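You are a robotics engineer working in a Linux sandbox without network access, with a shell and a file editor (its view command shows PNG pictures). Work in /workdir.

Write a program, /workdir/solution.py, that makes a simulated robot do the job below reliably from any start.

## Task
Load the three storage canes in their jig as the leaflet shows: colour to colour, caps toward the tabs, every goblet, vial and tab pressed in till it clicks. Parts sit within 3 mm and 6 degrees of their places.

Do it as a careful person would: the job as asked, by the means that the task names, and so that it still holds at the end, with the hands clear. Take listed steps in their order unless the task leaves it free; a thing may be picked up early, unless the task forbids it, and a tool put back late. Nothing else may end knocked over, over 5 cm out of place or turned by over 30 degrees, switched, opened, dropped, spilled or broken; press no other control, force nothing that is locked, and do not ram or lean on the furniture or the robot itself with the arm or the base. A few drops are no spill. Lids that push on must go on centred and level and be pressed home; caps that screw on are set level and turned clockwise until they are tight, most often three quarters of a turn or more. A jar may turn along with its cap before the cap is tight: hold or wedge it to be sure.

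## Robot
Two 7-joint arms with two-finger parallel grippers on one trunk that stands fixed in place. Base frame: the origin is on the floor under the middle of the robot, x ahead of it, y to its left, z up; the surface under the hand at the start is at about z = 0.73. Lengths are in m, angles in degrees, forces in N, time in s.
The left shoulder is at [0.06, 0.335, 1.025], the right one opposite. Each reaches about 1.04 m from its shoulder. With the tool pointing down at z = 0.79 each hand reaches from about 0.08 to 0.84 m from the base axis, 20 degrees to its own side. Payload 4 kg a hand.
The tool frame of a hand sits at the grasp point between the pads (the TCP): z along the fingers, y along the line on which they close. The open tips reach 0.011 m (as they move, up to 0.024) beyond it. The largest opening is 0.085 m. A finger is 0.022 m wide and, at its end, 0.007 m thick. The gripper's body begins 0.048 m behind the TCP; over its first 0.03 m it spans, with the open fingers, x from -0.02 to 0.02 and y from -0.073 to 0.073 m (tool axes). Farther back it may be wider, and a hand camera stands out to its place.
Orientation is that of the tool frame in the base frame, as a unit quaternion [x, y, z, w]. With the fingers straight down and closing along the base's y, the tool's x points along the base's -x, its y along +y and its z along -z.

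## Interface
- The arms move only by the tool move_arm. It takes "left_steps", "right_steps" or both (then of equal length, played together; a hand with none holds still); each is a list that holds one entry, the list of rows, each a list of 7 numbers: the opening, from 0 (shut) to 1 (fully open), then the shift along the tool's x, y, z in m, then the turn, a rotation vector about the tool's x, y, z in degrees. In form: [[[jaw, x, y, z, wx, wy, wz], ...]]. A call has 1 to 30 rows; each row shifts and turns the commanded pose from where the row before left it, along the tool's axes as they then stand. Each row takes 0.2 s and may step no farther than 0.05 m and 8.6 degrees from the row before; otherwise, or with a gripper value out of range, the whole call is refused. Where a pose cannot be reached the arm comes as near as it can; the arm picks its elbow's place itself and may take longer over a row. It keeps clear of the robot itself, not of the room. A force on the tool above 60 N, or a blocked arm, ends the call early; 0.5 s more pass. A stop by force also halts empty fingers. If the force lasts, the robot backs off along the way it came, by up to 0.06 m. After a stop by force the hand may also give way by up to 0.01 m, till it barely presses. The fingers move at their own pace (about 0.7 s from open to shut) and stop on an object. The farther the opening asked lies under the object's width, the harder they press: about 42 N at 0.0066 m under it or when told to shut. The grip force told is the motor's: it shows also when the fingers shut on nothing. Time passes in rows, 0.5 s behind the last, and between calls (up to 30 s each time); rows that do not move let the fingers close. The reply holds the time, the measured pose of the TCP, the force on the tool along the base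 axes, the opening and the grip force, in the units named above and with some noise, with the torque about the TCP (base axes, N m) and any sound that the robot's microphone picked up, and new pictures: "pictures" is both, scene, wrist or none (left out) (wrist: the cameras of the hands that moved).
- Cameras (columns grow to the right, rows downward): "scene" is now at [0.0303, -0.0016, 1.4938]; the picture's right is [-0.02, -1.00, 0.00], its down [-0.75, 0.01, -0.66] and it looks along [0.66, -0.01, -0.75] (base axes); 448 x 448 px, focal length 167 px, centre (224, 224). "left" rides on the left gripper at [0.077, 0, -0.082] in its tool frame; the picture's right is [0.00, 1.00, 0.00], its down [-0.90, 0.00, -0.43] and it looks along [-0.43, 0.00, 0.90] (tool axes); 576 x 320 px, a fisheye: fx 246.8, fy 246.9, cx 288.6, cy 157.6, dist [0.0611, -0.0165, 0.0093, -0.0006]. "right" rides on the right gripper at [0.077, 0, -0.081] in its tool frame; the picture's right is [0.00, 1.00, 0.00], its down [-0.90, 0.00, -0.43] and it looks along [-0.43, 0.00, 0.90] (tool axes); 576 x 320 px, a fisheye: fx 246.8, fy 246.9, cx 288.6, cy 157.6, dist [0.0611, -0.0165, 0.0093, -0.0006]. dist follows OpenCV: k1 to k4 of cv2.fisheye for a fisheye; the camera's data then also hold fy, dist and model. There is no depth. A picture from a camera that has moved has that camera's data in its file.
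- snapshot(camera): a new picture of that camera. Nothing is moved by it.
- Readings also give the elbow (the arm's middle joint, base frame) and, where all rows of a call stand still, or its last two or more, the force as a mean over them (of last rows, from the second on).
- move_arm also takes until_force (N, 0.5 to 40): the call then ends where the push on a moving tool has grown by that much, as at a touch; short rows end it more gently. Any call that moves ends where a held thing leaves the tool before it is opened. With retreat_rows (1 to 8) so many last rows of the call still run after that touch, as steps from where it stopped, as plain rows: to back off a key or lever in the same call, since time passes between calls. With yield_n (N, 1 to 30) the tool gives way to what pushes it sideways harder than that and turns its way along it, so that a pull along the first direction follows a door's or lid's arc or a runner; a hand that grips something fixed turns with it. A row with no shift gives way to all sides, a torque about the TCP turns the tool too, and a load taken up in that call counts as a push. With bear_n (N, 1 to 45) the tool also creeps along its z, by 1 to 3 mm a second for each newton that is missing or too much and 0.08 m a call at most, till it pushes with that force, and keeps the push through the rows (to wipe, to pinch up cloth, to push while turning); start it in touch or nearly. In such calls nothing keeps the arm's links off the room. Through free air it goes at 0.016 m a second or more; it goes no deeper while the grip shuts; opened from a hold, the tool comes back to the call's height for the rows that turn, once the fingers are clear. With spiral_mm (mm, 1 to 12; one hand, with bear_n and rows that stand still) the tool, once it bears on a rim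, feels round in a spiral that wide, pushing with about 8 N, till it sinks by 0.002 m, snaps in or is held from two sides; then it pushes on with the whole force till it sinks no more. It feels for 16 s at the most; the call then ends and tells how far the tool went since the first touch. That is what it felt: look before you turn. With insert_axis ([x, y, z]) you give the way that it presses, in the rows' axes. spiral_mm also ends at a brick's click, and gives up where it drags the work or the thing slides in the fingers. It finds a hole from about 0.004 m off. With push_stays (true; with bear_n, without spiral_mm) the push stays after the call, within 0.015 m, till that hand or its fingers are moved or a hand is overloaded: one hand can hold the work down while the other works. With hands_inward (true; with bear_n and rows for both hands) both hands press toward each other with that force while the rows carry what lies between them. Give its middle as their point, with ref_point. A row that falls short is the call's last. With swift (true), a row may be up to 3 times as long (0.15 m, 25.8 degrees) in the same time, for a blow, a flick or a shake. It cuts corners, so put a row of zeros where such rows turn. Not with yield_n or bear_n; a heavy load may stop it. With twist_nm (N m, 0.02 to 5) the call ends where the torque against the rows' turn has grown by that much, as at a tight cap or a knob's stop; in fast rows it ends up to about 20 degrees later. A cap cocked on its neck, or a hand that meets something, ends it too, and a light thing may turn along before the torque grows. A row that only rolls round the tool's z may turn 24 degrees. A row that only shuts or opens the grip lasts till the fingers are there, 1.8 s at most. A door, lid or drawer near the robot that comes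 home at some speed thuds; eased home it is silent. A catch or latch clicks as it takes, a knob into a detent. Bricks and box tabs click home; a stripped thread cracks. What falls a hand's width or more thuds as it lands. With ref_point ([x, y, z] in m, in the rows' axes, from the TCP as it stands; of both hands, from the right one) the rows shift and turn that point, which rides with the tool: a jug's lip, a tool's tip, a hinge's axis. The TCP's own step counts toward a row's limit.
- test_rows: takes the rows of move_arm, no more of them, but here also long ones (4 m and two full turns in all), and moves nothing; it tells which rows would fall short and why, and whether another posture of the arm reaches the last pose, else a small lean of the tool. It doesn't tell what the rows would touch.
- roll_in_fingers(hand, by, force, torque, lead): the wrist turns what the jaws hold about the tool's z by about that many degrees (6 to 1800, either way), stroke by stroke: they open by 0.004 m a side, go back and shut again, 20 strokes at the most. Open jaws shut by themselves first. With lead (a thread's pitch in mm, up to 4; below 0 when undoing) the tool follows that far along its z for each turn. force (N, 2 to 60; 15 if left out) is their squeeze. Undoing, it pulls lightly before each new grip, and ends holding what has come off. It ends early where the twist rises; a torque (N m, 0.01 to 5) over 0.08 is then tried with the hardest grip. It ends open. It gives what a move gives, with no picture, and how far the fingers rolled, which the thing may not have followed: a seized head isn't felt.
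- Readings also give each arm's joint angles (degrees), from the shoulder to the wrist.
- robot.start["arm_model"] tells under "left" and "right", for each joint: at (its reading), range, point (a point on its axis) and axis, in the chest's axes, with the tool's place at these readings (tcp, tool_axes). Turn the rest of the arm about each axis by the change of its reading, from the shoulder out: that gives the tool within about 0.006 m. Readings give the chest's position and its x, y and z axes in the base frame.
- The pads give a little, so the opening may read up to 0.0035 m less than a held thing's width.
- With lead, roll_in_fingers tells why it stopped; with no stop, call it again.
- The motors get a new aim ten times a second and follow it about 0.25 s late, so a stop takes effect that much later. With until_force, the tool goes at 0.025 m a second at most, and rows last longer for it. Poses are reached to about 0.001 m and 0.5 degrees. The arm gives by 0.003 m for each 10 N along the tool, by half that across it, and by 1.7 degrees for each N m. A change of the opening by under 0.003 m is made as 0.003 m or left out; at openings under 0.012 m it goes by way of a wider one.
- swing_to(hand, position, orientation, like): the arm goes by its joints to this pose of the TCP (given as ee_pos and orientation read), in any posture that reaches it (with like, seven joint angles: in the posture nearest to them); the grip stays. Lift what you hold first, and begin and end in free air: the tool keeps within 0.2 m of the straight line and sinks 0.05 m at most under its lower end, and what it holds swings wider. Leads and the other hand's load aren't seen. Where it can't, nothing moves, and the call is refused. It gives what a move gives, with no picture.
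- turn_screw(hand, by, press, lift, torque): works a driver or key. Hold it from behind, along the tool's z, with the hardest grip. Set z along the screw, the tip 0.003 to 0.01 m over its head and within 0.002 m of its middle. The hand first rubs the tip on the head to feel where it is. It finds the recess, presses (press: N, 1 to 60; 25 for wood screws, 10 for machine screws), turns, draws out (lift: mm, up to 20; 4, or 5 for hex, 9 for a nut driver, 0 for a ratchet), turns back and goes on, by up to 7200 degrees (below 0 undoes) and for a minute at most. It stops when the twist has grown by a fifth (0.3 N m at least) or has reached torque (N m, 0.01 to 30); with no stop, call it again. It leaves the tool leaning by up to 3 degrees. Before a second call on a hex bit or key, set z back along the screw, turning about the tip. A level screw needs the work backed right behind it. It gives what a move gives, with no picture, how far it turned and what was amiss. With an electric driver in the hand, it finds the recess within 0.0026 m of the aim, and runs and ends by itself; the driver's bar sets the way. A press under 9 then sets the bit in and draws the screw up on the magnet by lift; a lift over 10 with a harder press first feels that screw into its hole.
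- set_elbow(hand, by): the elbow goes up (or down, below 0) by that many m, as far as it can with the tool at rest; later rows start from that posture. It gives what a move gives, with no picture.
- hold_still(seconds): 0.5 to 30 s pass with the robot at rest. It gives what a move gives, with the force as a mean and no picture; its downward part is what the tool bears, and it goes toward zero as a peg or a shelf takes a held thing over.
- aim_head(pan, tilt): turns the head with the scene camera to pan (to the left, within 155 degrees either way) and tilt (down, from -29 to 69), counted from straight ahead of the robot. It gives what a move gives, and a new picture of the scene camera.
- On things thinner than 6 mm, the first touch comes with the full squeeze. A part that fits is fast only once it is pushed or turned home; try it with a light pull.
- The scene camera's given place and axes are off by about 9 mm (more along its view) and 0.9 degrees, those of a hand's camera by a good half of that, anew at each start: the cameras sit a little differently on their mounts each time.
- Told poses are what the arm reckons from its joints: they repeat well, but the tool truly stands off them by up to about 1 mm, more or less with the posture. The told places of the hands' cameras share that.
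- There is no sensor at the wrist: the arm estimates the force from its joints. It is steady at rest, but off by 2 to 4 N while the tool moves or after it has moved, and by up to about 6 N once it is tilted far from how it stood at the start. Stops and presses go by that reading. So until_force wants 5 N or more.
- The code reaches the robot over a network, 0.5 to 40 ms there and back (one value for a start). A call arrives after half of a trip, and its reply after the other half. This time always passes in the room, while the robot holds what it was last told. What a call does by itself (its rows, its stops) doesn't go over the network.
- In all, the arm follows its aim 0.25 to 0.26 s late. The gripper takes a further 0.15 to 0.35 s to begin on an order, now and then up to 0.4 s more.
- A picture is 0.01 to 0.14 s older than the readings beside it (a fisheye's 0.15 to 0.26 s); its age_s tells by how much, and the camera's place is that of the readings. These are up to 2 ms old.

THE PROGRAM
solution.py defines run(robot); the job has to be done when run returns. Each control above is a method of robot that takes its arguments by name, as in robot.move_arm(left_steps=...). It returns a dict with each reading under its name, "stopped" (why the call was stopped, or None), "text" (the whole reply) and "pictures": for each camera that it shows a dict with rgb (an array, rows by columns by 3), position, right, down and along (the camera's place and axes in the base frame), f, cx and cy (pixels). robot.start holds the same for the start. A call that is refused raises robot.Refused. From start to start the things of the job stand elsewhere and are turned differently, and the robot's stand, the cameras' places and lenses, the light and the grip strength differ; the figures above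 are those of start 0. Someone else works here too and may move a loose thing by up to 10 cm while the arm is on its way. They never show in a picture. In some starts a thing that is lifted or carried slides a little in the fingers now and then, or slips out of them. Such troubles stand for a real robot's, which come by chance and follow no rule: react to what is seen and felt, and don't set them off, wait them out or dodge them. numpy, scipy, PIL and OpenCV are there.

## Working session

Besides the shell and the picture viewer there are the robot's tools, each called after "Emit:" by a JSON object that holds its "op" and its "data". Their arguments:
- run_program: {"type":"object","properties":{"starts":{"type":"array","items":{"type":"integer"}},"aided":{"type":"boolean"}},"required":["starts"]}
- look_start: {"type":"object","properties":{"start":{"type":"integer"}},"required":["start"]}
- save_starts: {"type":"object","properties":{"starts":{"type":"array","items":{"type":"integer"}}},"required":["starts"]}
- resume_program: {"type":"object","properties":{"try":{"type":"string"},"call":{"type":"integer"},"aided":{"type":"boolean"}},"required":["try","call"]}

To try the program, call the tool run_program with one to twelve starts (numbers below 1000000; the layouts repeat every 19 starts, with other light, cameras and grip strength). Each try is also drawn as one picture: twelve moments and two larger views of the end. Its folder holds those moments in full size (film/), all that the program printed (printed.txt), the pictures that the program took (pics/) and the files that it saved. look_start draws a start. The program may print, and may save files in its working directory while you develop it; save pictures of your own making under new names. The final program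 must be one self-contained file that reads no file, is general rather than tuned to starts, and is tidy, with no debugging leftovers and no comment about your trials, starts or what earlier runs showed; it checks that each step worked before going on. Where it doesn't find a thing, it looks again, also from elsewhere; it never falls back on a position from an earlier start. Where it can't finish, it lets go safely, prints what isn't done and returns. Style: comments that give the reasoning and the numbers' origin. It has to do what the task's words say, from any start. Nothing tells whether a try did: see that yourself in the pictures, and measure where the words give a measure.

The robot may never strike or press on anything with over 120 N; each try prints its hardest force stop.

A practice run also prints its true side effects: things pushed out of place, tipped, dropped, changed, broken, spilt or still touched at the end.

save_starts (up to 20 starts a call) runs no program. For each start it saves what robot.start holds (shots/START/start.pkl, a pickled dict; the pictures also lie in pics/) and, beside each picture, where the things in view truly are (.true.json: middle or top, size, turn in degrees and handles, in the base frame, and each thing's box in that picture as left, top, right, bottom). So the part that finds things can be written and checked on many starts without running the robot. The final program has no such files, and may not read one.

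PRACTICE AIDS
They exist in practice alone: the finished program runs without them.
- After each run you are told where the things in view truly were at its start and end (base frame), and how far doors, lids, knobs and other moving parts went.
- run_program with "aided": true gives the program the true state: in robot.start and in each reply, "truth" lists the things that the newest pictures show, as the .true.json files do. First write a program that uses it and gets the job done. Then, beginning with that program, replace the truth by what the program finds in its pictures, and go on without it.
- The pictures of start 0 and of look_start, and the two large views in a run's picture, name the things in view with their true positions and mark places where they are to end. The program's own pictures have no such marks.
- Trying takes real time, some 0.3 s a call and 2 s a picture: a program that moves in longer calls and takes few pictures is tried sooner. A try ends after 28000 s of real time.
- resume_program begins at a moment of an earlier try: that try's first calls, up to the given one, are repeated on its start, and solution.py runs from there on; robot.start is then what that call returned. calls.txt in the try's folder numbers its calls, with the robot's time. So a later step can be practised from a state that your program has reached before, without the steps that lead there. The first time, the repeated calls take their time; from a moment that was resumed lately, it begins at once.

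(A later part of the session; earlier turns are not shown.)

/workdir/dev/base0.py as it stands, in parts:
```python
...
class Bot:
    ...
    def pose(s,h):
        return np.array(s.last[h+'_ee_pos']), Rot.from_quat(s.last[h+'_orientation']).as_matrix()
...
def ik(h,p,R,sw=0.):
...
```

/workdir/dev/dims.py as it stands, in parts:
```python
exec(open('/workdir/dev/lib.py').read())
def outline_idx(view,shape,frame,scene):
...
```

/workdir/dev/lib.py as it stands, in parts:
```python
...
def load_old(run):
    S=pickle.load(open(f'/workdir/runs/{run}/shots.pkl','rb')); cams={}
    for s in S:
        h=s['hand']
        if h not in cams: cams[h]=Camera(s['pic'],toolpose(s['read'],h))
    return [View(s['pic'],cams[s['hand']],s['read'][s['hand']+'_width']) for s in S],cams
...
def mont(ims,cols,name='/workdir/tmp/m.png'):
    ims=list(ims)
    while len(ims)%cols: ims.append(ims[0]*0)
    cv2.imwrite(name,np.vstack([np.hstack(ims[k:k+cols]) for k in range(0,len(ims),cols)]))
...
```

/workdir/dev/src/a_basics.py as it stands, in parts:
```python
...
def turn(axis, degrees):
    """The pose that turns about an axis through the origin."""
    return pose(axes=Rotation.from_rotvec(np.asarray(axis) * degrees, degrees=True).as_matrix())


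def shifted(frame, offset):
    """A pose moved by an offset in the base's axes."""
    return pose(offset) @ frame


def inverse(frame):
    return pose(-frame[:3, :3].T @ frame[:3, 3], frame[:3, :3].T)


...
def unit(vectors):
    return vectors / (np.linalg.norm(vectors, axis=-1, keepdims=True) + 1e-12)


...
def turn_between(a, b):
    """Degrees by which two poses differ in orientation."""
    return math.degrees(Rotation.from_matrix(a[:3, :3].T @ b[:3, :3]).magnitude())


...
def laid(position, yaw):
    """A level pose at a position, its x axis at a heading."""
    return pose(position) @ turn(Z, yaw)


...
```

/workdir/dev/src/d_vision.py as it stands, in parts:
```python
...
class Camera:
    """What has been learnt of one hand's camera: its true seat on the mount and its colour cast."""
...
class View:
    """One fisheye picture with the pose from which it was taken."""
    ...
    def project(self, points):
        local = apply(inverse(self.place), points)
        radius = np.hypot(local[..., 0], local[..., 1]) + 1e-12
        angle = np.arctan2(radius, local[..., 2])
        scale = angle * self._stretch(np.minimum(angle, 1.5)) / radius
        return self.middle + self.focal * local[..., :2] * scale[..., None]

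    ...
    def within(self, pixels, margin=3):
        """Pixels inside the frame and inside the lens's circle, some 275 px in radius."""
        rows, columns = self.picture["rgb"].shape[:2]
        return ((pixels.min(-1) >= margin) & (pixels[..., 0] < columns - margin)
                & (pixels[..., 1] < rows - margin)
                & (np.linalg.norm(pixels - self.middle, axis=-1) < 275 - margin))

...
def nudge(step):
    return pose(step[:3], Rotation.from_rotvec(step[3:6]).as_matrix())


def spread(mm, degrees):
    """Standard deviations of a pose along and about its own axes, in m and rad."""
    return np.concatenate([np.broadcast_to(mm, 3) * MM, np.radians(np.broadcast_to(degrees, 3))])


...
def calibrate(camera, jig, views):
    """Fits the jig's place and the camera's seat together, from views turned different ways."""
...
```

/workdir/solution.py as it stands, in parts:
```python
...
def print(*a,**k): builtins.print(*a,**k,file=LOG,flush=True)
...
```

```bash
cd /workdir; cat > dev/src/e_arm.py <<'E'


# ---------------------------------------------------------------- the arms

# Shoulders from the task; link lengths from the joints' points in robot.start["arm_model"].
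SHOULDER = {"left": np.array([0.06, 0.335, 1.025]), "right": np.array([0.06, -0.335, 1.025])}
UPPER_ARM, FOREARM, HAND = 0.4208, 0.3143, 0.3095
JOINT_SIGNS = {"left": np.array([-1, 1, 1, 1, 1, 1, 1]), "right": np.array([1, 1, -1, 1, -1, 1, -1])}
JOINT_LOW = np.array([-168, -120, -168, 12, -168, -112, -168])     # some degrees inside the ranges
JOINT_HIGH = np.array([168, 120, 168, 140, 168, 112, 168])
FULL_OPENING = 0.085
DOWN = pose(axes=np.diag([-1.0, 1.0, -1.0]))    # fingers down, the camera on the robot's side


def about_z(angle):
    c, s = math.cos(angle), math.sin(angle)
    return np.array([[c, -s, 0], [s, c, 0], [0, 0, 1]])


def about_y(angle):
    c, s = math.cos(angle), math.sin(angle)
    return np.array([[c, 0, s], [0, 1, 0], [-s, 0, c]])


def joints_for(side, tool, swivel):
    """Joint angles for a tool pose, the elbow swung inward from upright; None out of reach."""
    wrist = tool[:3, 3] - HAND * tool[:3, 2] - SHOULDER[side]
    span = np.linalg.norm(wrist)
    if not 0.2 < span < UPPER_ARM + FOREARM:
        return None
    ahead = wrist / span
    up = unit(Z - ahead * ahead[2])
    inward = np.cross(up, ahead) * (1 if side == "right" else -1)
    cosine = (UPPER_ARM ** 2 + span ** 2 - FOREARM ** 2) / (2 * UPPER_ARM * span)
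    swivel = math.radians(swivel)
    links = [cosine * ahead
             + math.sqrt(1 - cosine ** 2) * (math.cos(swivel) * up + math.sin(swivel) * inward)]
    links += [unit(wrist - UPPER_ARM * links[0]), tool[:3, 2]]

    # Each pair of joints, a roll and a bend, points the next link.
    axes, angles = np.eye(3), []
    for link in links:
        x, y, z = link @ axes
        angles += [math.atan2(y, x), math.acos(min(1.0, max(-1.0, z)))]
        axes = axes @ about_z(angles[-2]) @ about_y(angles[-1])
    x, y, _ = -tool[:3, 0] @ axes
    joints = np.degrees([*angles, math.atan2(y, x)]) * JOINT_SIGNS[side]
    return joints if ((JOINT_LOW < joints) & (joints < JOINT_HIGH)).all() else None


def links_at(side, joints):
    """Elbow, wrist and tool pose at these joint angles."""
    angles = np.radians(joints * JOINT_SIGNS[side])
    axes, points = np.eye(3), [SHOULDER[side]]
    for k, length in enumerate((UPPER_ARM, FOREARM, HAND)):
        axes = axes @ about_z(angles[2 * k]) @ about_y(angles[2 * k + 1])
        points.append(points[-1] + length * axes[:, 2])
    return points[1], points[2], pose(points[3], axes @ about_z(angles[6] + math.pi))


def blend(start, end, share):
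    """The pose a share of the way from one pose to another."""
    rotation = Rotation.from_matrix(start[:3, :3].T @ end[:3, :3]).as_rotvec()
    return pose(start[:3, 3] + share * (end[:3, 3] - start[:3, 3]),
                start[:3, :3] @ Rotation.from_rotvec(share * rotation).as_matrix())


class Arm:
    """One arm with its gripper and camera. Rows are relative, so it keeps the commanded pose."""

    def __init__(self, robot, side):
        self.robot, self.side, self.reading = robot, side, robot.start
        self.aim, self.jaw = self.tool, FULL_OPENING
        self.camera = Camera(robot.start["pictures"][side], self.tool)

    def read(self, name):
        return np.array(self.reading[f"{self.side}_{name}"], float)

    @property
    def tool(self):
        return pose(self.read("ee_pos"), Rotation.from_quat(self.read("orientation")).as_matrix())

    @property
    def joints(self):
        return self.read("joint angles")

    @property
    def width(self):
        return float(self.read("width"))

    @property
    def force(self):
        mean = self.reading.get(f"{self.side}_mean force")
        return self.read("force") if mean is None else np.array(mean)

    @property
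    def clicked(self):
        return "click" in self.reading["text"]

    def move(self, target, step=0.03, rest=0, **options):
        """Goes straight to a pose and waits for rest rows. Tells whether nothing stopped it."""
        start = self.aim
        count = math.ceil(max(np.linalg.norm(target[:3, 3] - start[:3, 3]) / step,
                              turn_between(start, target) / 8) - 1e-6)
        poses = [blend(start, target, min(1, k / max(count, 1))) for k in range(count + rest + 1)]
        rows = []
        for before, after in zip(poses, poses[1:]):
            change = inverse(before) @ after
            rotation = Rotation.from_matrix(change[:3, :3]).as_rotvec(degrees=True)
            rows.append([self.jaw / FULL_OPENING, *change[:3, 3].round(7).tolist(),
                         *rotation.round(5).tolist()])
        for first in range(0, len(rows), 30):
            self.reading = self.robot.move_arm(**{f"{self.side}_steps": [rows[first:first + 30]]},
                                               **options)
            if self.reading["stopped"] or "bear_n" in options:
                self.aim = self.tool
                return not self.reading["stopped"]
        self.aim = poses[-1]
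        return True

    def move_by(self, offset, **options):
        return self.move(shifted(self.aim, offset), **options)

    def set_jaw(self, opening):
        self.jaw = float(opening)
        self.move(self.aim, rest=1)

    def swing(self, target, joints):
        self.reading = self.robot.swing_to(
            hand=self.side, position=target[:3, 3].tolist(), like=joints.tolist(),
            orientation=Rotation.from_matrix(target[:3, :3]).as_quat().tolist())
        self.aim = self.tool if self.reading["stopped"] else target
        return not self.reading["stopped"]

    def look(self):
        """A picture; the arm has to have rested, as pictures lag by up to 0.26 s."""
        picture = self.robot.snapshot(camera=self.side)["pictures"][self.side]
        return View(picture, self.camera, self.width)
E
cat > dev/hooks.py <<'E'


# ================= development hooks
import builtins, pickle, time
np.set_printoptions(precision=4, suppress=True, linewidth=200)
LOG = open('log.txt', 'w')
def log(*a): builtins.print(*a, file=LOG, flush=True)
def ps(T): return '%s ypr %s' % (np.round(T[:3, 3] * 1000, 1), np.round(Rotation.from_matrix(T[:3, :3]).as_euler('ZYX', degrees=True), 1))
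def es(T): return '%s rot %s' % (np.round(T[:3, 3] * 1000, 2), np.round(Rotation.from_matrix(T[:3, :3]).as_rotvec(degrees=True), 2))
SHOTS = []
class Spy:
    def __init__(s, robot): s.r = robot; s.start = robot.start; s.Refused = robot.Refused; s.last = robot.start; s.n = 0; s.truth = None
    def __getattr__(s, name):
        f = getattr(s.r, name)
        def g(**k):
            r = f(**k); s.n += 1
            if r.get('truth') is not None: s.truth = r['truth']['things'] if isinstance(r['truth'], dict) else r['truth']
            if name == 'snapshot':
                h = k['camera']; SHOTS.append(dict(name='', hand=h, pic=r['pictures'][h], read={a: b for a, b in s.last.items() if a not in ('pictures', 'arm_model', 'truth')}, truth=s.truth, call=s.n))
                log('   #%d snap %d' % (s.n, len(SHOTS) - 1))
            else:
                s.last = r
                h = k.get('hand') or ('left' if 'left_steps' in k else 'right')
                extra = [l[:170] for l in r['text'].split('\n') if l and not l.startswith(('left_', 'right_', 'chest', 'head', 'clock', 'left joints', 'right joints', 'truth'))]
                log('   #%d %s %s t%.0f' % (s.n, name[:5], h[0], r['clock']), np.round(np.array(r[h + '_ee_pos']) * 1000, 1), 'F', r.get(h + '_mean force') or r[h + '_force'], 'w', r[h + '_width'], {a: b for a, b in k.items() if a in ('until_force', 'bear_n', 'spiral_mm', 'yield_n')} or '', extra or '')
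            return r
        return g
def save_shots(): pickle.dump(SHOTS, open('shots.pkl', 'wb'))
E
cat > dev/e5.py <<'E'
def run(robot):
    try: run2(Spy(robot))
    finally: save_shots()
def run2(robot):
    R=Arm(robot,'right'); L=Arm(robot,'left')
    def down(p,yaw): return laid(p,yaw)@DOWN
    def sw(a,T,s=15): a.swing(T,joints_for(a.side,T,s))
    def true(name,near=None):
        v=R.look(); p=R.tool[:3,3] if near is None else near
        c=sorted([t for t in robot.truth if name in t['name']],key=lambda t:np.linalg.norm(np.array(t['centre'])-p))
        if c: log('TRUE',c[0]['name'],c[0]['centre'],c[0]['yaw'],c[0]['tilt'])
        return (c[0] if c else None),v
    T0=robot.start['truth']; T0=T0['things'] if isinstance(T0,dict) else T0
    sw(L,down((0.35,0.45,1.05),90),0)
    jig=laid((0.56,-0.05,BENCH_Z),-90); views=[]
    for d,yaw in (((0,0.02,0.15),-90),((0,-0.1,0.12),-90),((0,0,0.17),-170),((0,-0.02,0.15),90),((0,0.1,0.12),90)):
        sw(R,down(jig[:3,3]+d,yaw)); R.move(R.aim,rest=1); views.append(R.look())
    jig,q=calibrate(R.camera,jig,views); log('jig',ps(jig),q,es(R.camera.error))
    # cane
    col=BLUE; sh=SHAPES['cane',col]
    cane=laid((0.68,-0.05,0.742),-90)
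    G=pose((0.029,0,-0.001+0.0242))@DOWN
    sw(R,shifted(cane@G,(0,0,0.06))); R.set_jaw(0.028); v1=R.look(); R.move_by((0.03,0,0),rest=2); v2=R.look()
    cane,q=fit(sh,cane,[v1,v2],spread(4,(1,1,3))); log('cane',ps(cane),q)
    R.move(shifted(cane@G,(0,0,0.02))); R.move(cane@G,step=0.004,until_force=8); R.set_jaw(0); R.move_by((0,0,0.04),rest=2)
    seat=jig@pose((0,RAIL_Y[col]*MM,RAIL_TOP*MM))
    R.move(shifted(seat@G,(0,0,0.02)),rest=2); t,v=true('blue storage')
    held,q=fit(sh,v.tool@inverse(G),[v],spread((2,.3,1),(.5,1,1))); log('held',es(inverse(v.tool@inverse(G))@held),q)
    G=inverse(held)@v.tool
    R.move(shifted(seat@G,(0,0,0.01)),rest=2); R.move(shifted(seat@G,(0,0,-0.004)),step=0.002,until_force=6,rest=2)
    R.set_jaw(0.028); R.move(shifted(seat@G,(0,0,0.05)),rest=2); t,v=true('blue storage')
    cane,q=fit(sh,seat,[v],spread((2,1,.5),(.5,.5,1)),[(JIG,jig)]); log('seated',es(inverse(seat)@cane),q)
    def push(lim=45):
        for k in range(40):
            R.move_by((0,0,-0.002),rest=2)
            if R.force[2]>lim or R.clicked: break
    def tube_(t,kind,s,off,mode):
        col={'red':RED,'blue':BLUE,'green':GREEN}[t['name'].split()[0]]; sh=SHAPES[kind,col]
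        fr=laid(t['centre'],t['yaw']); G=pose((off,0,0.0242-0.004))@DOWN
        R.move_by((0,0,0.08)); sw(R,shifted(fr@G,(0,0,0.1))); R.reading=robot.hold_still(seconds=2); t,v=true(t['name'],fr[:3,3]); fr=laid(t['centre'],t['yaw'])
        R.set_jaw(0.028); R.move(shifted(fr@G,(0,0,0.03)),rest=2); v=R.look(); fr,q=fit(sh,fr,[v],spread((2,2,.3),(.01,.5,3))); log('part',ps(fr),q)
        R.move(fr@G,step=0.004,until_force=8); R.set_jaw(0); R.move_by((0,0,0.1))
        goal=cane@pose((s,0,0.0082)); sw(R,shifted(goal@G,(0,0,0.1))); R.move(shifted(goal@G,(0,0,0.016)),rest=2); t,v=true(t['name'])
        held,q=fit(sh,v.tool@inverse(G),[v],spread((2,.3,1),(.01,2,1))); log('held',es(inverse(v.tool@inverse(G))@held),q); G=inverse(held)@v.tool
        log('goal tcp',ps(goal@G))
        R.move(shifted(goal@G,(0,0,0.008)),rest=2)
        if mode==0: push()
        if mode==1: R.move(shifted(goal@G,(0,0,0.003)),step=0.002,rest=2); R.move(R.aim,rest=15,bear_n=40)
        true(t['name'])
        R.move(R.tool,rest=2); R.set_jaw(0.024); R.move_by((0,0,0.04),rest=2); true(t['name'])
    def get(n): return [t for t in T0 if t['name']==n]
    tube_(get('blue straw goblet')[0],'goblet',-0.0885,0,0)
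    tube_(min(get('red practice vial'),key=lambda t:t['centre'][0]),'vial',-0.009,0.005,0)
    tube_(min(get('green practice vial'),key=lambda t:t['centre'][0]),'vial',0.095,0.005,1)
    pickle.dump((jig,cane,R.camera.error),open('state.pkl','wb'))
    log('jig',jig.tolist(),'err',R.camera.error.tolist())
E
cat dev/src/*.py dev/hooks.py dev/e5.py > solution.py; python3 - <<'E'
exec(open('/workdir/dev/lib.py').read())
exec(open('/workdir/dev/base0.py').read().replace('DOWN=','DOWN0='))
for h in('left','right'):
  for yaw in (90,-90,170):
    T=laid((0.55,0.1 if h=='left' else -0.1,0.8),yaw)@DOWN@turn(X,10)
    j=joints_for(h,T,15); print(j, ik(h,T[:3,3],T[:3,:3],15 if h=='right' else -15), np.abs(links_at(h,j)[2]-T).max() if j is not None else None)
E
```

```text
[ 41.7395  44.0271  21.5717  95.1938 -18.0876  35.0703  77.1057] [ 41.7395  44.0271  21.5717  95.1938 -18.0876  35.0703  77.1057] 3.8480330033507926e-13
[  32.6414   53.5193   18.6031   72.0789  -19.9226   66.9905 -100.4562] [  32.6414   53.5193   18.6031   72.0789  -19.9226   66.9905 -100.4562] 3.3573144264664734e-13
[ 41.5659  50.0965  19.5128  80.325   -6.5761  54.6479 -14.3765] [ 41.5659  50.0965  19.5128  80.325   -6.5761  54.6479 -14.3765] 2.3170354523927017e-13
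[  41.7395   44.0271   21.5717   95.1938  -18.0876   35.0703 -102.8943] [  41.7395   44.0271   21.5717   95.1938  -18.0876   35.0703 -102.8943] 3.8469227803261674e-13
[ 32.6414  53.5193  18.6031  72.0789 -19.9226  66.9905  79.5438] [ 32.6414  53.5193  18.6031  72.0789 -19.9226  66.9905  79.5438] 3.3584246494910985e-13
[ 33.3737  45.6625  20.9518  91.1476 -34.1501  45.3774  -4.6195] [ 33.3737  45.6625  20.9518  91.1476 -34.1501  45.3774  -4.6195] 3.4572344986827375e-13
```

Emit:
{"op": "run_program", "data": {"starts": [3], "aided": true}}

```text
start 3: the program ran to its end; ended at 216 s after 132 calls; force stops 0; side effects: none; picture: runs/007_start3/film.png
truly, at the start (base frame, m): red storage cane middle [0.76, -0.05, 0.748], turned -90.0 degrees; blue storage cane middle [0.68, -0.05, 0.748], turned -90.0 degrees; green storage cane middle [0.72, -0.05, 0.748], turned -90.0 degrees; red straw goblet middle [0.642, -0.412, 0.736], turned 90.0 degrees; red practice vial middle [0.735, 0.249, 0.736], turned -45.0 degrees; red practice vial middle [0.352, 0.095, 0.736], turned 119.0 degrees; red practice vial middle [0.46, 0.028, 0.74], turned 19.0 degrees; red cane tab middle [0.691, -0.245, 0.736], turned 107.0 degrees; blue straw goblet middle [0.406, -0.311, 0.736], turned 40.0 degrees; blue practice vial middle [0.871, 0.233, 0.736], turned 134.0 degrees; blue practice vial middle [0.767, 0.193, 0.736], turned -90.0 degrees; blue practice vial middle [0.564, 0.25, 0.748], turned -4.0 degrees; blue cane tab middle [0.46, -0.405, 0.736], turned -98.0 degrees; green straw goblet middle [0.339, -0.125, 0.736], turned 137.0 degrees; green practice vial middle [0.644, 0.102, 0.736], turned -90.0 degrees; green practice vial middle [0.427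, 0.187, 0.736], turned 126.0 degrees
truly, at the end (base frame, m): red storage cane middle [0.76, -0.05, 0.748], turned -90.0 degrees; blue storage cane middle [0.557, -0.049, 0.754], turned -90.0 degrees; green storage cane middle [0.72, -0.05, 0.748], turned -90.0 degrees; red straw goblet middle [0.642, -0.412, 0.736], turned 90.0 degrees; red practice vial middle [0.735, 0.249, 0.736], turned -45.0 degrees; red practice vial middle [0.558, -0.04, 0.756], turned -89.0 degrees; red practice vial middle [0.46, 0.028, 0.74], turned 19.0 degrees; red cane tab middle [0.691, -0.245, 0.736], turned 107.0 degrees; blue straw goblet middle [0.557, 0.039, 0.756], turned -90.0 degrees; blue practice vial middle [0.871, 0.233, 0.736], turned 134.0 degrees; blue practice vial middle [0.767, 0.193, 0.736], turned -90.0 degrees; blue practice vial middle [0.564, 0.25, 0.748], turned -4.0 degrees; blue cane tab middle [0.46, -0.405, 0.736], turned -98.0 degrees; green straw goblet middle [0.339, -0.125, 0.736], turned 137.0 degrees; green practice vial middle [0.644, 0.102, 0.736], turned -90.0 degrees; green practice vial middle [0.558, -0.144, 0.756], turned -89.0 degrees
```

```bash
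cd /workdir; cut -c1-250 runs/007_start3/log.txt | grep -v snap
```

```text
   #1 swing l t3 [ 349.8  450.4 1049.8] F [1.3, -0.5, -0.5] w 0.0852  
   #2 swing r t7 [560.2 -30.  880. ] F [-1.0, 0.3, 0.4] w 0.0852  
   #3 move_ r t8 [560.2 -30.  880.2] F [-0.98, 0.31, 0.25] w 0.0852  
   #5 swing r t10 [ 559.9 -150.2  849.6] F [0.2, 0.5, -0.6] w 0.0852  
   #6 move_ r t10 [ 560.  -149.9  849.6] F [0.16, 0.61, -0.49] w 0.0852  
   #8 swing r t16 [560.1 -50.  899.7] F [-0.8, 0.2, 0.4] w 0.0852  
   #9 move_ r t16 [560.1 -50.1 899.8] F [-0.64, 0.13, 0.23] w 0.0852  
   #11 swing r t22 [560.2 -70.3 879.8] F [-0.7, 1.0, 0.8] w 0.0852  
   #12 move_ r t23 [560.3 -70.3 880. ] F [-0.58, 1.1, 0.78] w 0.0852  
   #14 swing r t24 [560.2  50.7 849.5] F [-0.5, 0.1, 0.1] w 0.0852  
   #15 move_ r t25 [560.3  50.5 849.7] F [-0.66, -0.07, 0.51] w 0.0852  
jig [557.2 -49.4 730. ] ypr [-89.9   0.   -0. ] 0.8133535660091047 [1.29 3.58 2.7 ] rot [-0.07 -0.06 -0.15]
   #17 swing r t36 [679.9 -79.1 824.8] F [-1.4, 0.9, -0.7] w 0.0852  
   #18 move_ r t37 [680. -79. 825.] F [-1.28, 0.94, -0.7] w 0.0276  
   #20 move_ r t39 [709.6 -79.2 825.1] F [-0.44, 1.01, 0.97] w 0.0276  
cane [680.  -49.7 740.3] ypr [-90.   -0.4  -0.5] 0.7069362558182913
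   #22 move_ r t40 [680.1 -78.7 782.9] F [-0.5, 1.0, -0.2] w 0.0276  
   #23 move_ r t43 [680.4 -78.6 764. ] F [-1.8, 0.3, 0.6] w 0.0276 {'until_force': 8} 
   #24 move_ r t44 [680.4 -78.5 764. ] F [-1.71, 0.43, 0.47] w 0.0164  
   #25 move_ r t45 [680.3 -78.4 803.8] F [-0.79, 0.26, -0.02] w 0.016  
   #26 move_ r t47 [557.4 -79.1 791.5] F [-0.44, 1.74, -0.65] w 0.016  
TRUE blue storage cane [0.557, -0.05, 0.776] -90.0 1
held [ 0.35 -0.17  0.21] rot [ 0.07 -0.56  0.48] 0.6549497245059988
   #28 move_ r t48 [557.  -78.6 781. ] F [-0.48, 0.86, 0.61] w 0.016  
   #29 move_ r t50 [557.1 -78.8 771.7] F [-1.1, 0.8, 0.8] w 0.016 {'until_force': 6} ["stopped in row 8 (right hand): the force on the tool changed by as much as was asked; the commanded pose now lies on the row's line, as far along as the tool got"]
   #30 move_ r t52 [557.1 -78.8 771.7] F [-0.85, 0.84, 0.76] w 0.028  
   #31 move_ r t53 [557.4 -78.  820.6] F [-0.94, 0.43, 0.13] w 0.028  
TRUE blue storage cane [0.557, -0.05, 0.754] -90.0 0
seated [ 0.21 -0.34 -0.02] rot [-0.13  0.05  0.04] 0.6757401170618257
   #33 move_ r t54 [557.3 -77.5 901. ] F [0.0, 0.5, -1.4] w 0.028  
   #34 swing r t64 [ 405.9 -310.9  856.7] F [-1.2, 0.7, 0.3] w 0.028  
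   #35 hold_ r t67 [ 405.9 -311.   856.7] F [-1.21, 0.67, 0.29] w 0.028  
TRUE blue straw goblet [0.406, -0.311, 0.736] 40.0 0
   #37 move_ r t68 [ 405.9 -311.   856.6] F [-1.2, 0.69, 0.29] w 0.028  
   #38 move_ r t69 [ 405.4 -311.2  786. ] F [0.34, 0.83, 0.18] w 0.028  
part [ 406.8 -310.5  736. ] ypr [40.6 -0.1 -0. ] 0.8315237050534978
   #40 move_ r t72 [ 406.8 -310.3  756.7] F [-0.5, 1.0, 0.5] w 0.028 {'until_force': 8} 
   #41 move_ r t73 [ 406.8 -310.3  756.8] F [-0.51, 0.88, 0.54] w 0.0124  
   #42 move_ r t74 [ 406.2 -310.5  857.4] F [-0.2, 0.1, -1.4] w 0.0124  
   #43 swing r t84 [556.3  38.9 876.8] F [-0.2, -0.2, -0.4] w 0.0124  
   #44 move_ r t86 [556.8  39.6 792.1] F [-0.6, -0.36, 0.57] w 0.0124  
TRUE blue straw goblet [0.557, 0.04, 0.772] -90.0 2
held [0.22 0.14 0.48] rot [-0.    0.52 -0.17] 0.6932239144196971
goal tcp [556.7  39.3 776. ] ypr [  90.3    0.5 -179.9]
   #46 move_ r t87 [557.   39.6 783.7] F [-0.97, -0.36, 0.64] w 0.0124  
   #47 move_ r t88 [556.9  39.6 781.8] F [-1.08, -0.37, 0.47] w 0.0124  
   #48 move_ r t89 [557.   39.7 779.9] F [-0.88, -0.05, 0.67] w 0.0124  
   #49 move_ r t90 [557.3  39.7 777.9] F [-0.39, 0.06, 1.01] w 0.0124  
   #50 move_ r t92 [557.3  39.8 776.3] F [-0.16, -0.29, 1.71] w 0.0124  
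   #52 move_ r t94 [557.3  38.8 776.5] F [-2.57, -2.95, 8.06] w 0.0124  
   #53 move_ r t95 [557.3  38.8 776.5] F [-3.43, -2.58, 10.74] w 0.0124  
   #54 move_ r t96 [557.3  38.8 776.5] F [-4.58, -3.37, 13.89] w 0.0124  
   #55 move_ r t97 [557.3  38.8 776.5] F [-5.66, -4.18, 16.94] w 0.0124  
   #56 move_ r t98 [557.3  38.8 776.5] F [-6.75, -4.99, 20.03] w 0.0124  
   #57 move_ r t99 [557.3  38.8 776.5] F [-7.9, -5.75, 23.09] w 0.0124  
   #58 move_ r t101 [557.3  38.8 776.4] F [-9.0, -6.6, 26.18] w 0.0124  
   #59 move_ r t102 [557.2  38.9 775.6] F [-9.71, -6.96, 28.04] w 0.0124  
   #60 move_ r t103 [557.1  39.  775.1] F [-9.62, -7.48, 30.02] w 0.0124  
   #61 move_ r t104 [557.3  39.7 773.3] F [-10.35, -7.43, 30.88] w 0.0124  
   #62 move_ r t105 [557.3  39.7 773.3] F [-11.56, -8.77, 33.75] w 0.0124  
   #63 move_ r t106 [557.2  39.7 773.1] F [-10.97, -9.11, 36.2] w 0.0124  
   #64 move_ r t107 [557.2  39.8 772.8] F [-13.17, -8.98, 39.06] w 0.0124  
   #65 move_ r t108 [557.2  39.6 772.1] F [-11.92, -8.76, 39.78] w 0.0124  
   #66 move_ r t110 [557.3  39.6 772. ] F [-14.76, -10.13, 43.76] w 0.012  
   #67 move_ r t111 [557.3  39.6 772. ] F [-15.98, -11.02, 47.14] w 0.012  
TRUE blue straw goblet [0.557, 0.039, 0.756] -90.0 2
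   #69 move_ r t112 [557.4  39.7 772.9] F [-0.03, 0.02, 2.66] w 0.012  ['heard: pop']
   #70 move_ r t113 [557.4  39.5 771.7] F [-0.09, 0.06, 1.21] w 0.024  
   #71 move_ r t115 [557.6  39.4 812.5] F [-0.74, 0.87, 0.14] w 0.024  
TRUE blue straw goblet [0.557, 0.039, 0.756] -90.0 0
   #73 move_ r t116 [558.2  38.5 892.6] F [-0.7, 1.1, 0.1] w 0.024  
   #74 swing r t125 [349.8  99.8 856.4] F [0.6, 0.6, 0.8] w 0.024  
   #75 hold_ r t127 [349.8  99.7 856.3] F [0.71, 0.71, 0.86] w 0.024  
TRUE red practice vial [0.352, 0.095, 0.736] 119.0 0
   #77 move_ r t128 [349.8  99.7 856.3] F [0.71, 0.71, 0.84] w 0.028  
   #78 move_ r t130 [349.5  99.4 786.2] F [-0.98, 0.51, -0.76] w 0.028  
part [351.6  95.4 736. ] ypr [118.9  -0.1   0. ] 0.8599177763806651
   #80 move_ r t132 [349.4  99.9 757.1] F [-0.6, 0.7, -0.1] w 0.028 {'until_force': 8} 
   #81 move_ r t133 [349.4  99.9 757.1] F [-0.46, 0.63, -0.18] w 0.0124  
   #82 move_ r t134 [349.2  99.9 857. ] F [0.3, 0.3, -0.7] w 0.0124  
   #83 swing r t144 [557.2 -45.5 876.9] F [-0.7, 0.5, 0.0] w 0.0124  
   #84 move_ r t145 [557.  -45.4 792.6] F [-0.12, 0.35, -0.66] w 0.0124  
TRUE red practice vial [0.557, -0.041, 0.772] -90.0 0
held [-0.32  0.01 -0.06] rot [ 0.    0.38 -0.18] 0.7440841626551469
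goal tcp [556.9 -45.8 776.5] ypr [  90.3    0.3 -179.9]
   #86 move_ r t146 [557.1 -45.2 784.2] F [0.01, 0.47, 0.2] w 0.0124  
   #87 move_ r t148 [557.  -45.4 782. ] F [0.0, -0.07, 0.56] w 0.0124  
   #88 move_ r t149 [556.8 -45.5 781. ] F [-0.13, -0.02, 0.98] w 0.0124  
   #89 move_ r t150 [557.  -45.6 778.7] F [-0.49, 0.02, 1.21] w 0.0124  
   #90 move_ r t151 [557.1 -45.4 777.3] F [-0.49, 0.17, 2.36] w 0.0124  
   #91 move_ r t152 [557.2 -45.4 777.2] F [-1.35, -0.56, 5.24] w 0.0124  
   #92 move_ r t153 [557.2 -45.5 777.1] F [-2.5, -1.49, 8.55] w 0.0124  
   #93 move_ r t154 [557.5 -45.3 777.1] F [-3.3, -1.97, 11.72] w 0.0124  
   #94 move_ r t156 [557.8 -45.2 777. ] F [-4.47, -2.67, 14.97] w 0.0124  
   #95 move_ r t157 [557.7 -45.2 777. ] F [-4.28, -3.01, 17.94] w 0.0124  
   #96 move_ r t158 [557.7 -45.2 776.9] F [-5.05, -2.33, 20.95] w 0.0124  
   #97 move_ r t159 [557.7 -45.2 776.9] F [-6.2, -3.01, 24.25] w 0.0124  
   #98 move_ r t160 [557.8 -45.2 776.9] F [-7.32, -3.67, 27.57] w 0.0124  
   #99 move_ r t161 [557.7 -45.2 775.4] F [-7.8, -3.55, 28.32] w 0.0124  
   #100 move_ r t162 [557.8 -44.9 774.6] F [-8.79, -4.26, 31.31] w 0.0124  
   #101 move_ r t164 [557.7 -44.9 773.6] F [-9.33, -4.48, 32.4] w 0.0124  
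   #102 move_ r t165 [557.8 -44.8 773.6] F [-10.5, -5.41, 35.6] w 0.0124  
   #103 move_ r t166 [557.8 -44.7 773.4] F [-11.52, -6.09, 38.6] w 0.0124  
   #104 move_ r t167 [557.8 -44.7 773.3] F [-12.69, -6.84, 42.03] w 0.0124  
   #105 move_ r t168 [557.9 -44.7 773.2] F [-13.35, -7.27, 43.94] w 0.0124  
   #106 move_ r t169 [557.9 -44.7 773.2] F [-14.49, -7.96, 47.31] w 0.0124  
TRUE red practice vial [0.558, -0.04, 0.756] -89.0 0
   #108 move_ r t170 [557.7 -44.7 773.7] F [-0.58, 0.11, 3.04] w 0.0124  
   #109 move_ r t171 [557.6 -44.7 773.5] F [-0.75, 0.19, 1.52] w 0.024  
   #110 move_ r t173 [558.  -45.3 813.4] F [-0.63, -0.05, -0.01] w 0.024  
TRUE red practice vial [0.558, -0.04, 0.756] -89.0 0
   #112 move_ r t174 [558.2 -45.  893.4] F [-0.2, 0.0, -1.1] w 0.024  
   #113 swing r t183 [424.6 191.  855.7] F [0.2, 0.2, 0.1] w 0.024  
   #114 hold_ r t186 [424.7 191.  855.9] F [0.05, 0.31, 0.09] w 0.024  
TRUE green practice vial [0.427, 0.187, 0.736] 126.0 0
   #116 move_ r t187 [424.7 191.  855.9] F [0.06, 0.3, 0.11] w 0.028  
   #117 move_ r t188 [424.2 191.1 786.2] F [0.23, 1.2, -1.43] w 0.028  
part [426.3 187.2 736. ] ypr [125.9  -0.    0. ] 0.8308310105217659
   #119 move_ r t191 [422.9 191.2 757.2] F [-0.1, 1.1, -0.4] w 0.028 {'until_force': 8} 
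   #120 move_ r t192 [422.8 191.  756.7] F [-0.27, 1.08, -0.8] w 0.0124  
   #121 move_ r t193 [422.6 190.8 856.9] F [-0.9, 0.9, -0.2] w 0.0124  
   #122 swing r t203 [ 556.9 -149.6  876.3] F [-1.2, 1.0, -0.2] w 0.0124  
   #123 move_ r t205 [ 557.3 -149.8  792.2] F [0.56, 0.93, 0.0] w 0.0124  
TRUE green practice vial [0.557, -0.145, 0.773] -90.0 0
held [0.41 0.03 0.62] rot [ 0.   -1.12  0.05] 0.835487916580242
goal tcp [ 557.1 -149.6  775.6] ypr [  90.    -1.2 -179.9]
   #125 move_ r t206 [ 557.1 -149.5  783.9] F [1.35, 0.47, 0.38] w 0.0124  
   #126 move_ r t208 [ 557.2 -149.4  778.8] F [0.83, 0.8, 0.36] w 0.0124  
   #127 move_ r t211 [ 558.1 -149.   772.4] F [-10.02, -2.73, 33.04] w 0.0124 {'bear_n': 40} 
TRUE green practice vial [0.558, -0.144, 0.756] -90.0 1
   #129 move_ r t212 [ 558.1 -149.   772.4] F [-11.88, -3.32, 39.67] w 0.0124  
   #130 move_ r t214 [ 557.8 -149.7  772.6] F [-0.12, 0.89, 0.42] w 0.024  
   #131 move_ r t216 [ 557.1 -148.6  789.9] F [-0.76, 0.43, -0.13] w 0.024  
TRUE green practice vial [0.558, -0.144, 0.756] -89.0 0
jig [[0.0009355172452494782, 0.9999995623906307, 5.102021475172725e-06, 0.5572094891809098], [-0.999999561854033, 0.0009355174138786429, -3.31498188656897e-05, -0.04936513507016897], [-3.315457738895439e-05, -5.071007012516823e-06, 0.9999999994375296
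```

```bash
cd /workdir; grep -E "heard" runs/007_start3/log.txt | cut -c1-250; sed -n 45,75p runs/007_start3/calls.txt | cut -c1-200; cat > tmp/v1.py <<'E'
exec(open('/workdir/dev/lib.py').read())
V,c=load_old('007_start3')
S=pickle.load(open('/workdir/runs/007_start3/shots.pkl','rb'))
print([(i,s['call']) for i,s in enumerate(S)])
idx=[i for i,s in enumerate(S) if s['call'] in (68,72,107,111,128,132)]
mont([cv2.resize(V[i].picture['rgb'][40:300,190:390,::-1],None,fx=3,fy=3,interpolation=cv2.INTER_CUBIC) for i in idx],3)
E
python3 tmp/v1.py
```

```text
   #51 move_ r t93 [557.3  38.9 776.5] F [-0.97, -1.15, 4.66] w 0.0124  ['heard: snap']
   #69 move_ r t112 [557.4  39.7 772.9] F [-0.03, 0.02, 2.66] w 0.012  ['heard: pop']
45 85.9 s snapshot
46 87.0 s move_arm
47 88.1 s move_arm
48 89.3 s move_arm
49 90.4 s move_arm
50 91.5 s move_arm
51 92.7 s move_arm
52 93.8 s move_arm
53 94.9 s move_arm
54 96.0 s move_arm
55 97.2 s move_arm
56 98.3 s move_arm
57 99.4 s move_arm
58 100.6 s move_arm
59 101.7 s move_arm
60 102.8 s move_arm
61 104.0 s move_arm
62 105.1 s move_arm
63 106.2 s move_arm
64 107.3 s move_arm
65 108.5 s move_arm
66 109.6 s move_arm
67 110.7 s move_arm
68 110.8 s snapshot
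69 112.1 s move_arm
70 113.2 s move_arm
71 114.6 s move_arm
72 114.6 s snapshot
73 115.8 s move_arm
74 124.7 s swing_to
75 127.2 s hold_still
[(0, 4), (1, 7), (2, 10), (3, 13), (4, 16), (5, 19), (6, 21), (7, 27), (8, 32), (9, 36), (10, 39), (11, 45), (12, 68), (13, 72), (14, 76), (15, 79), (16, 85), (17, 107), (18, 111), (19, 115), (20, 118), (21, 124), (22, 128), (23, 132)]
```

View /workdir/tmp/m.png

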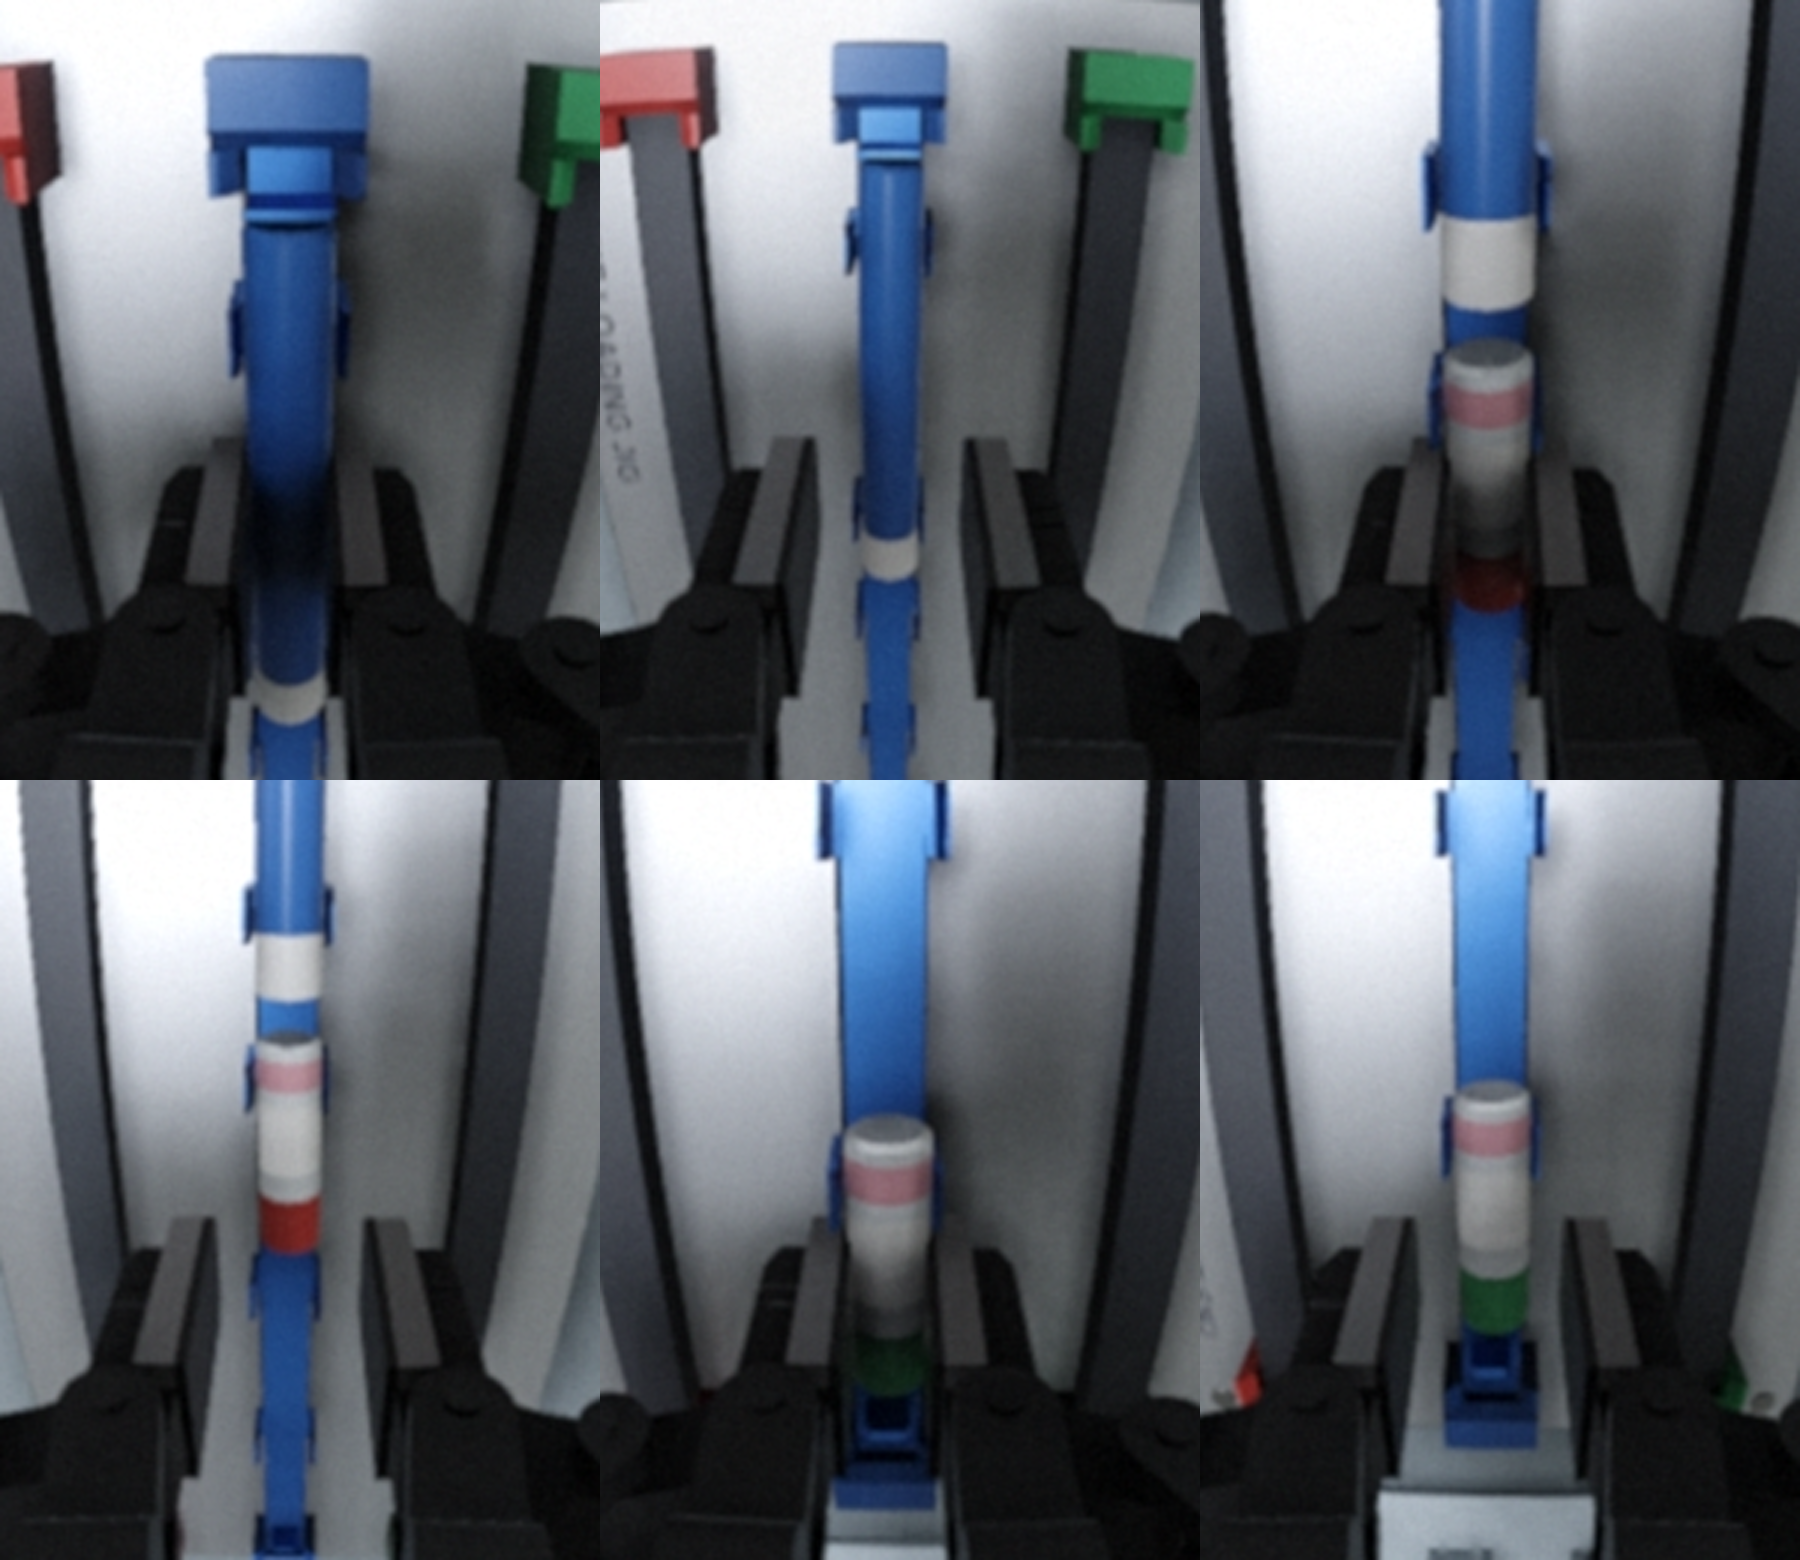

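```bash
cd /workdir; cat > tmp/l1.py <<'E'
exec(open('/workdir/dev/lib.py').read())
V,c=load_old('003_start0'); cam=c['right']
cam.error=nudge(np.array([-2.18e-3,-1.3e-3,6.09e-3,*np.radians([0.02,-0.07,-0.49])]))
o=np.array([0.61+0.226,-0.05,0.73]); up=np.array([np.sin(np.radians(30)),0,np.cos(np.radians(30))]); r=-Y
res=0.25e-3
u=np.arange(-0.215,0.215,res); w=np.arange(0.315,0,-res)
P=o+u[None,:,None]*r+w[:,None,None]*up
best=np.full(P.shape[:2],9.);out=np.zeros(P.shape,np.float32)
for v in V[1:10]:
    d=np.linalg.norm(P-v.eye,axis=-1); px=v.project(P); d=d*d/np.abs((P-v.eye)@np.cross(up,r))
    ok=v.within(px,4)&~((px[...,1]>205)&(np.abs(np.abs(px[...,0]-288)-150)<90))&(d<best)
    col=cv2.remap(v.rgb,px.astype(np.float32),None,cv2.INTER_CUBIC); out[ok]=col[ok]; best[ok]=d[ok]
cv2.imwrite('/workdir/tmp/m.png',np.clip(out[:,:,::-1]*1.3,0,255).astype(np.uint8))
E
python3 tmp/l1.py
```

```text
(no output)
```

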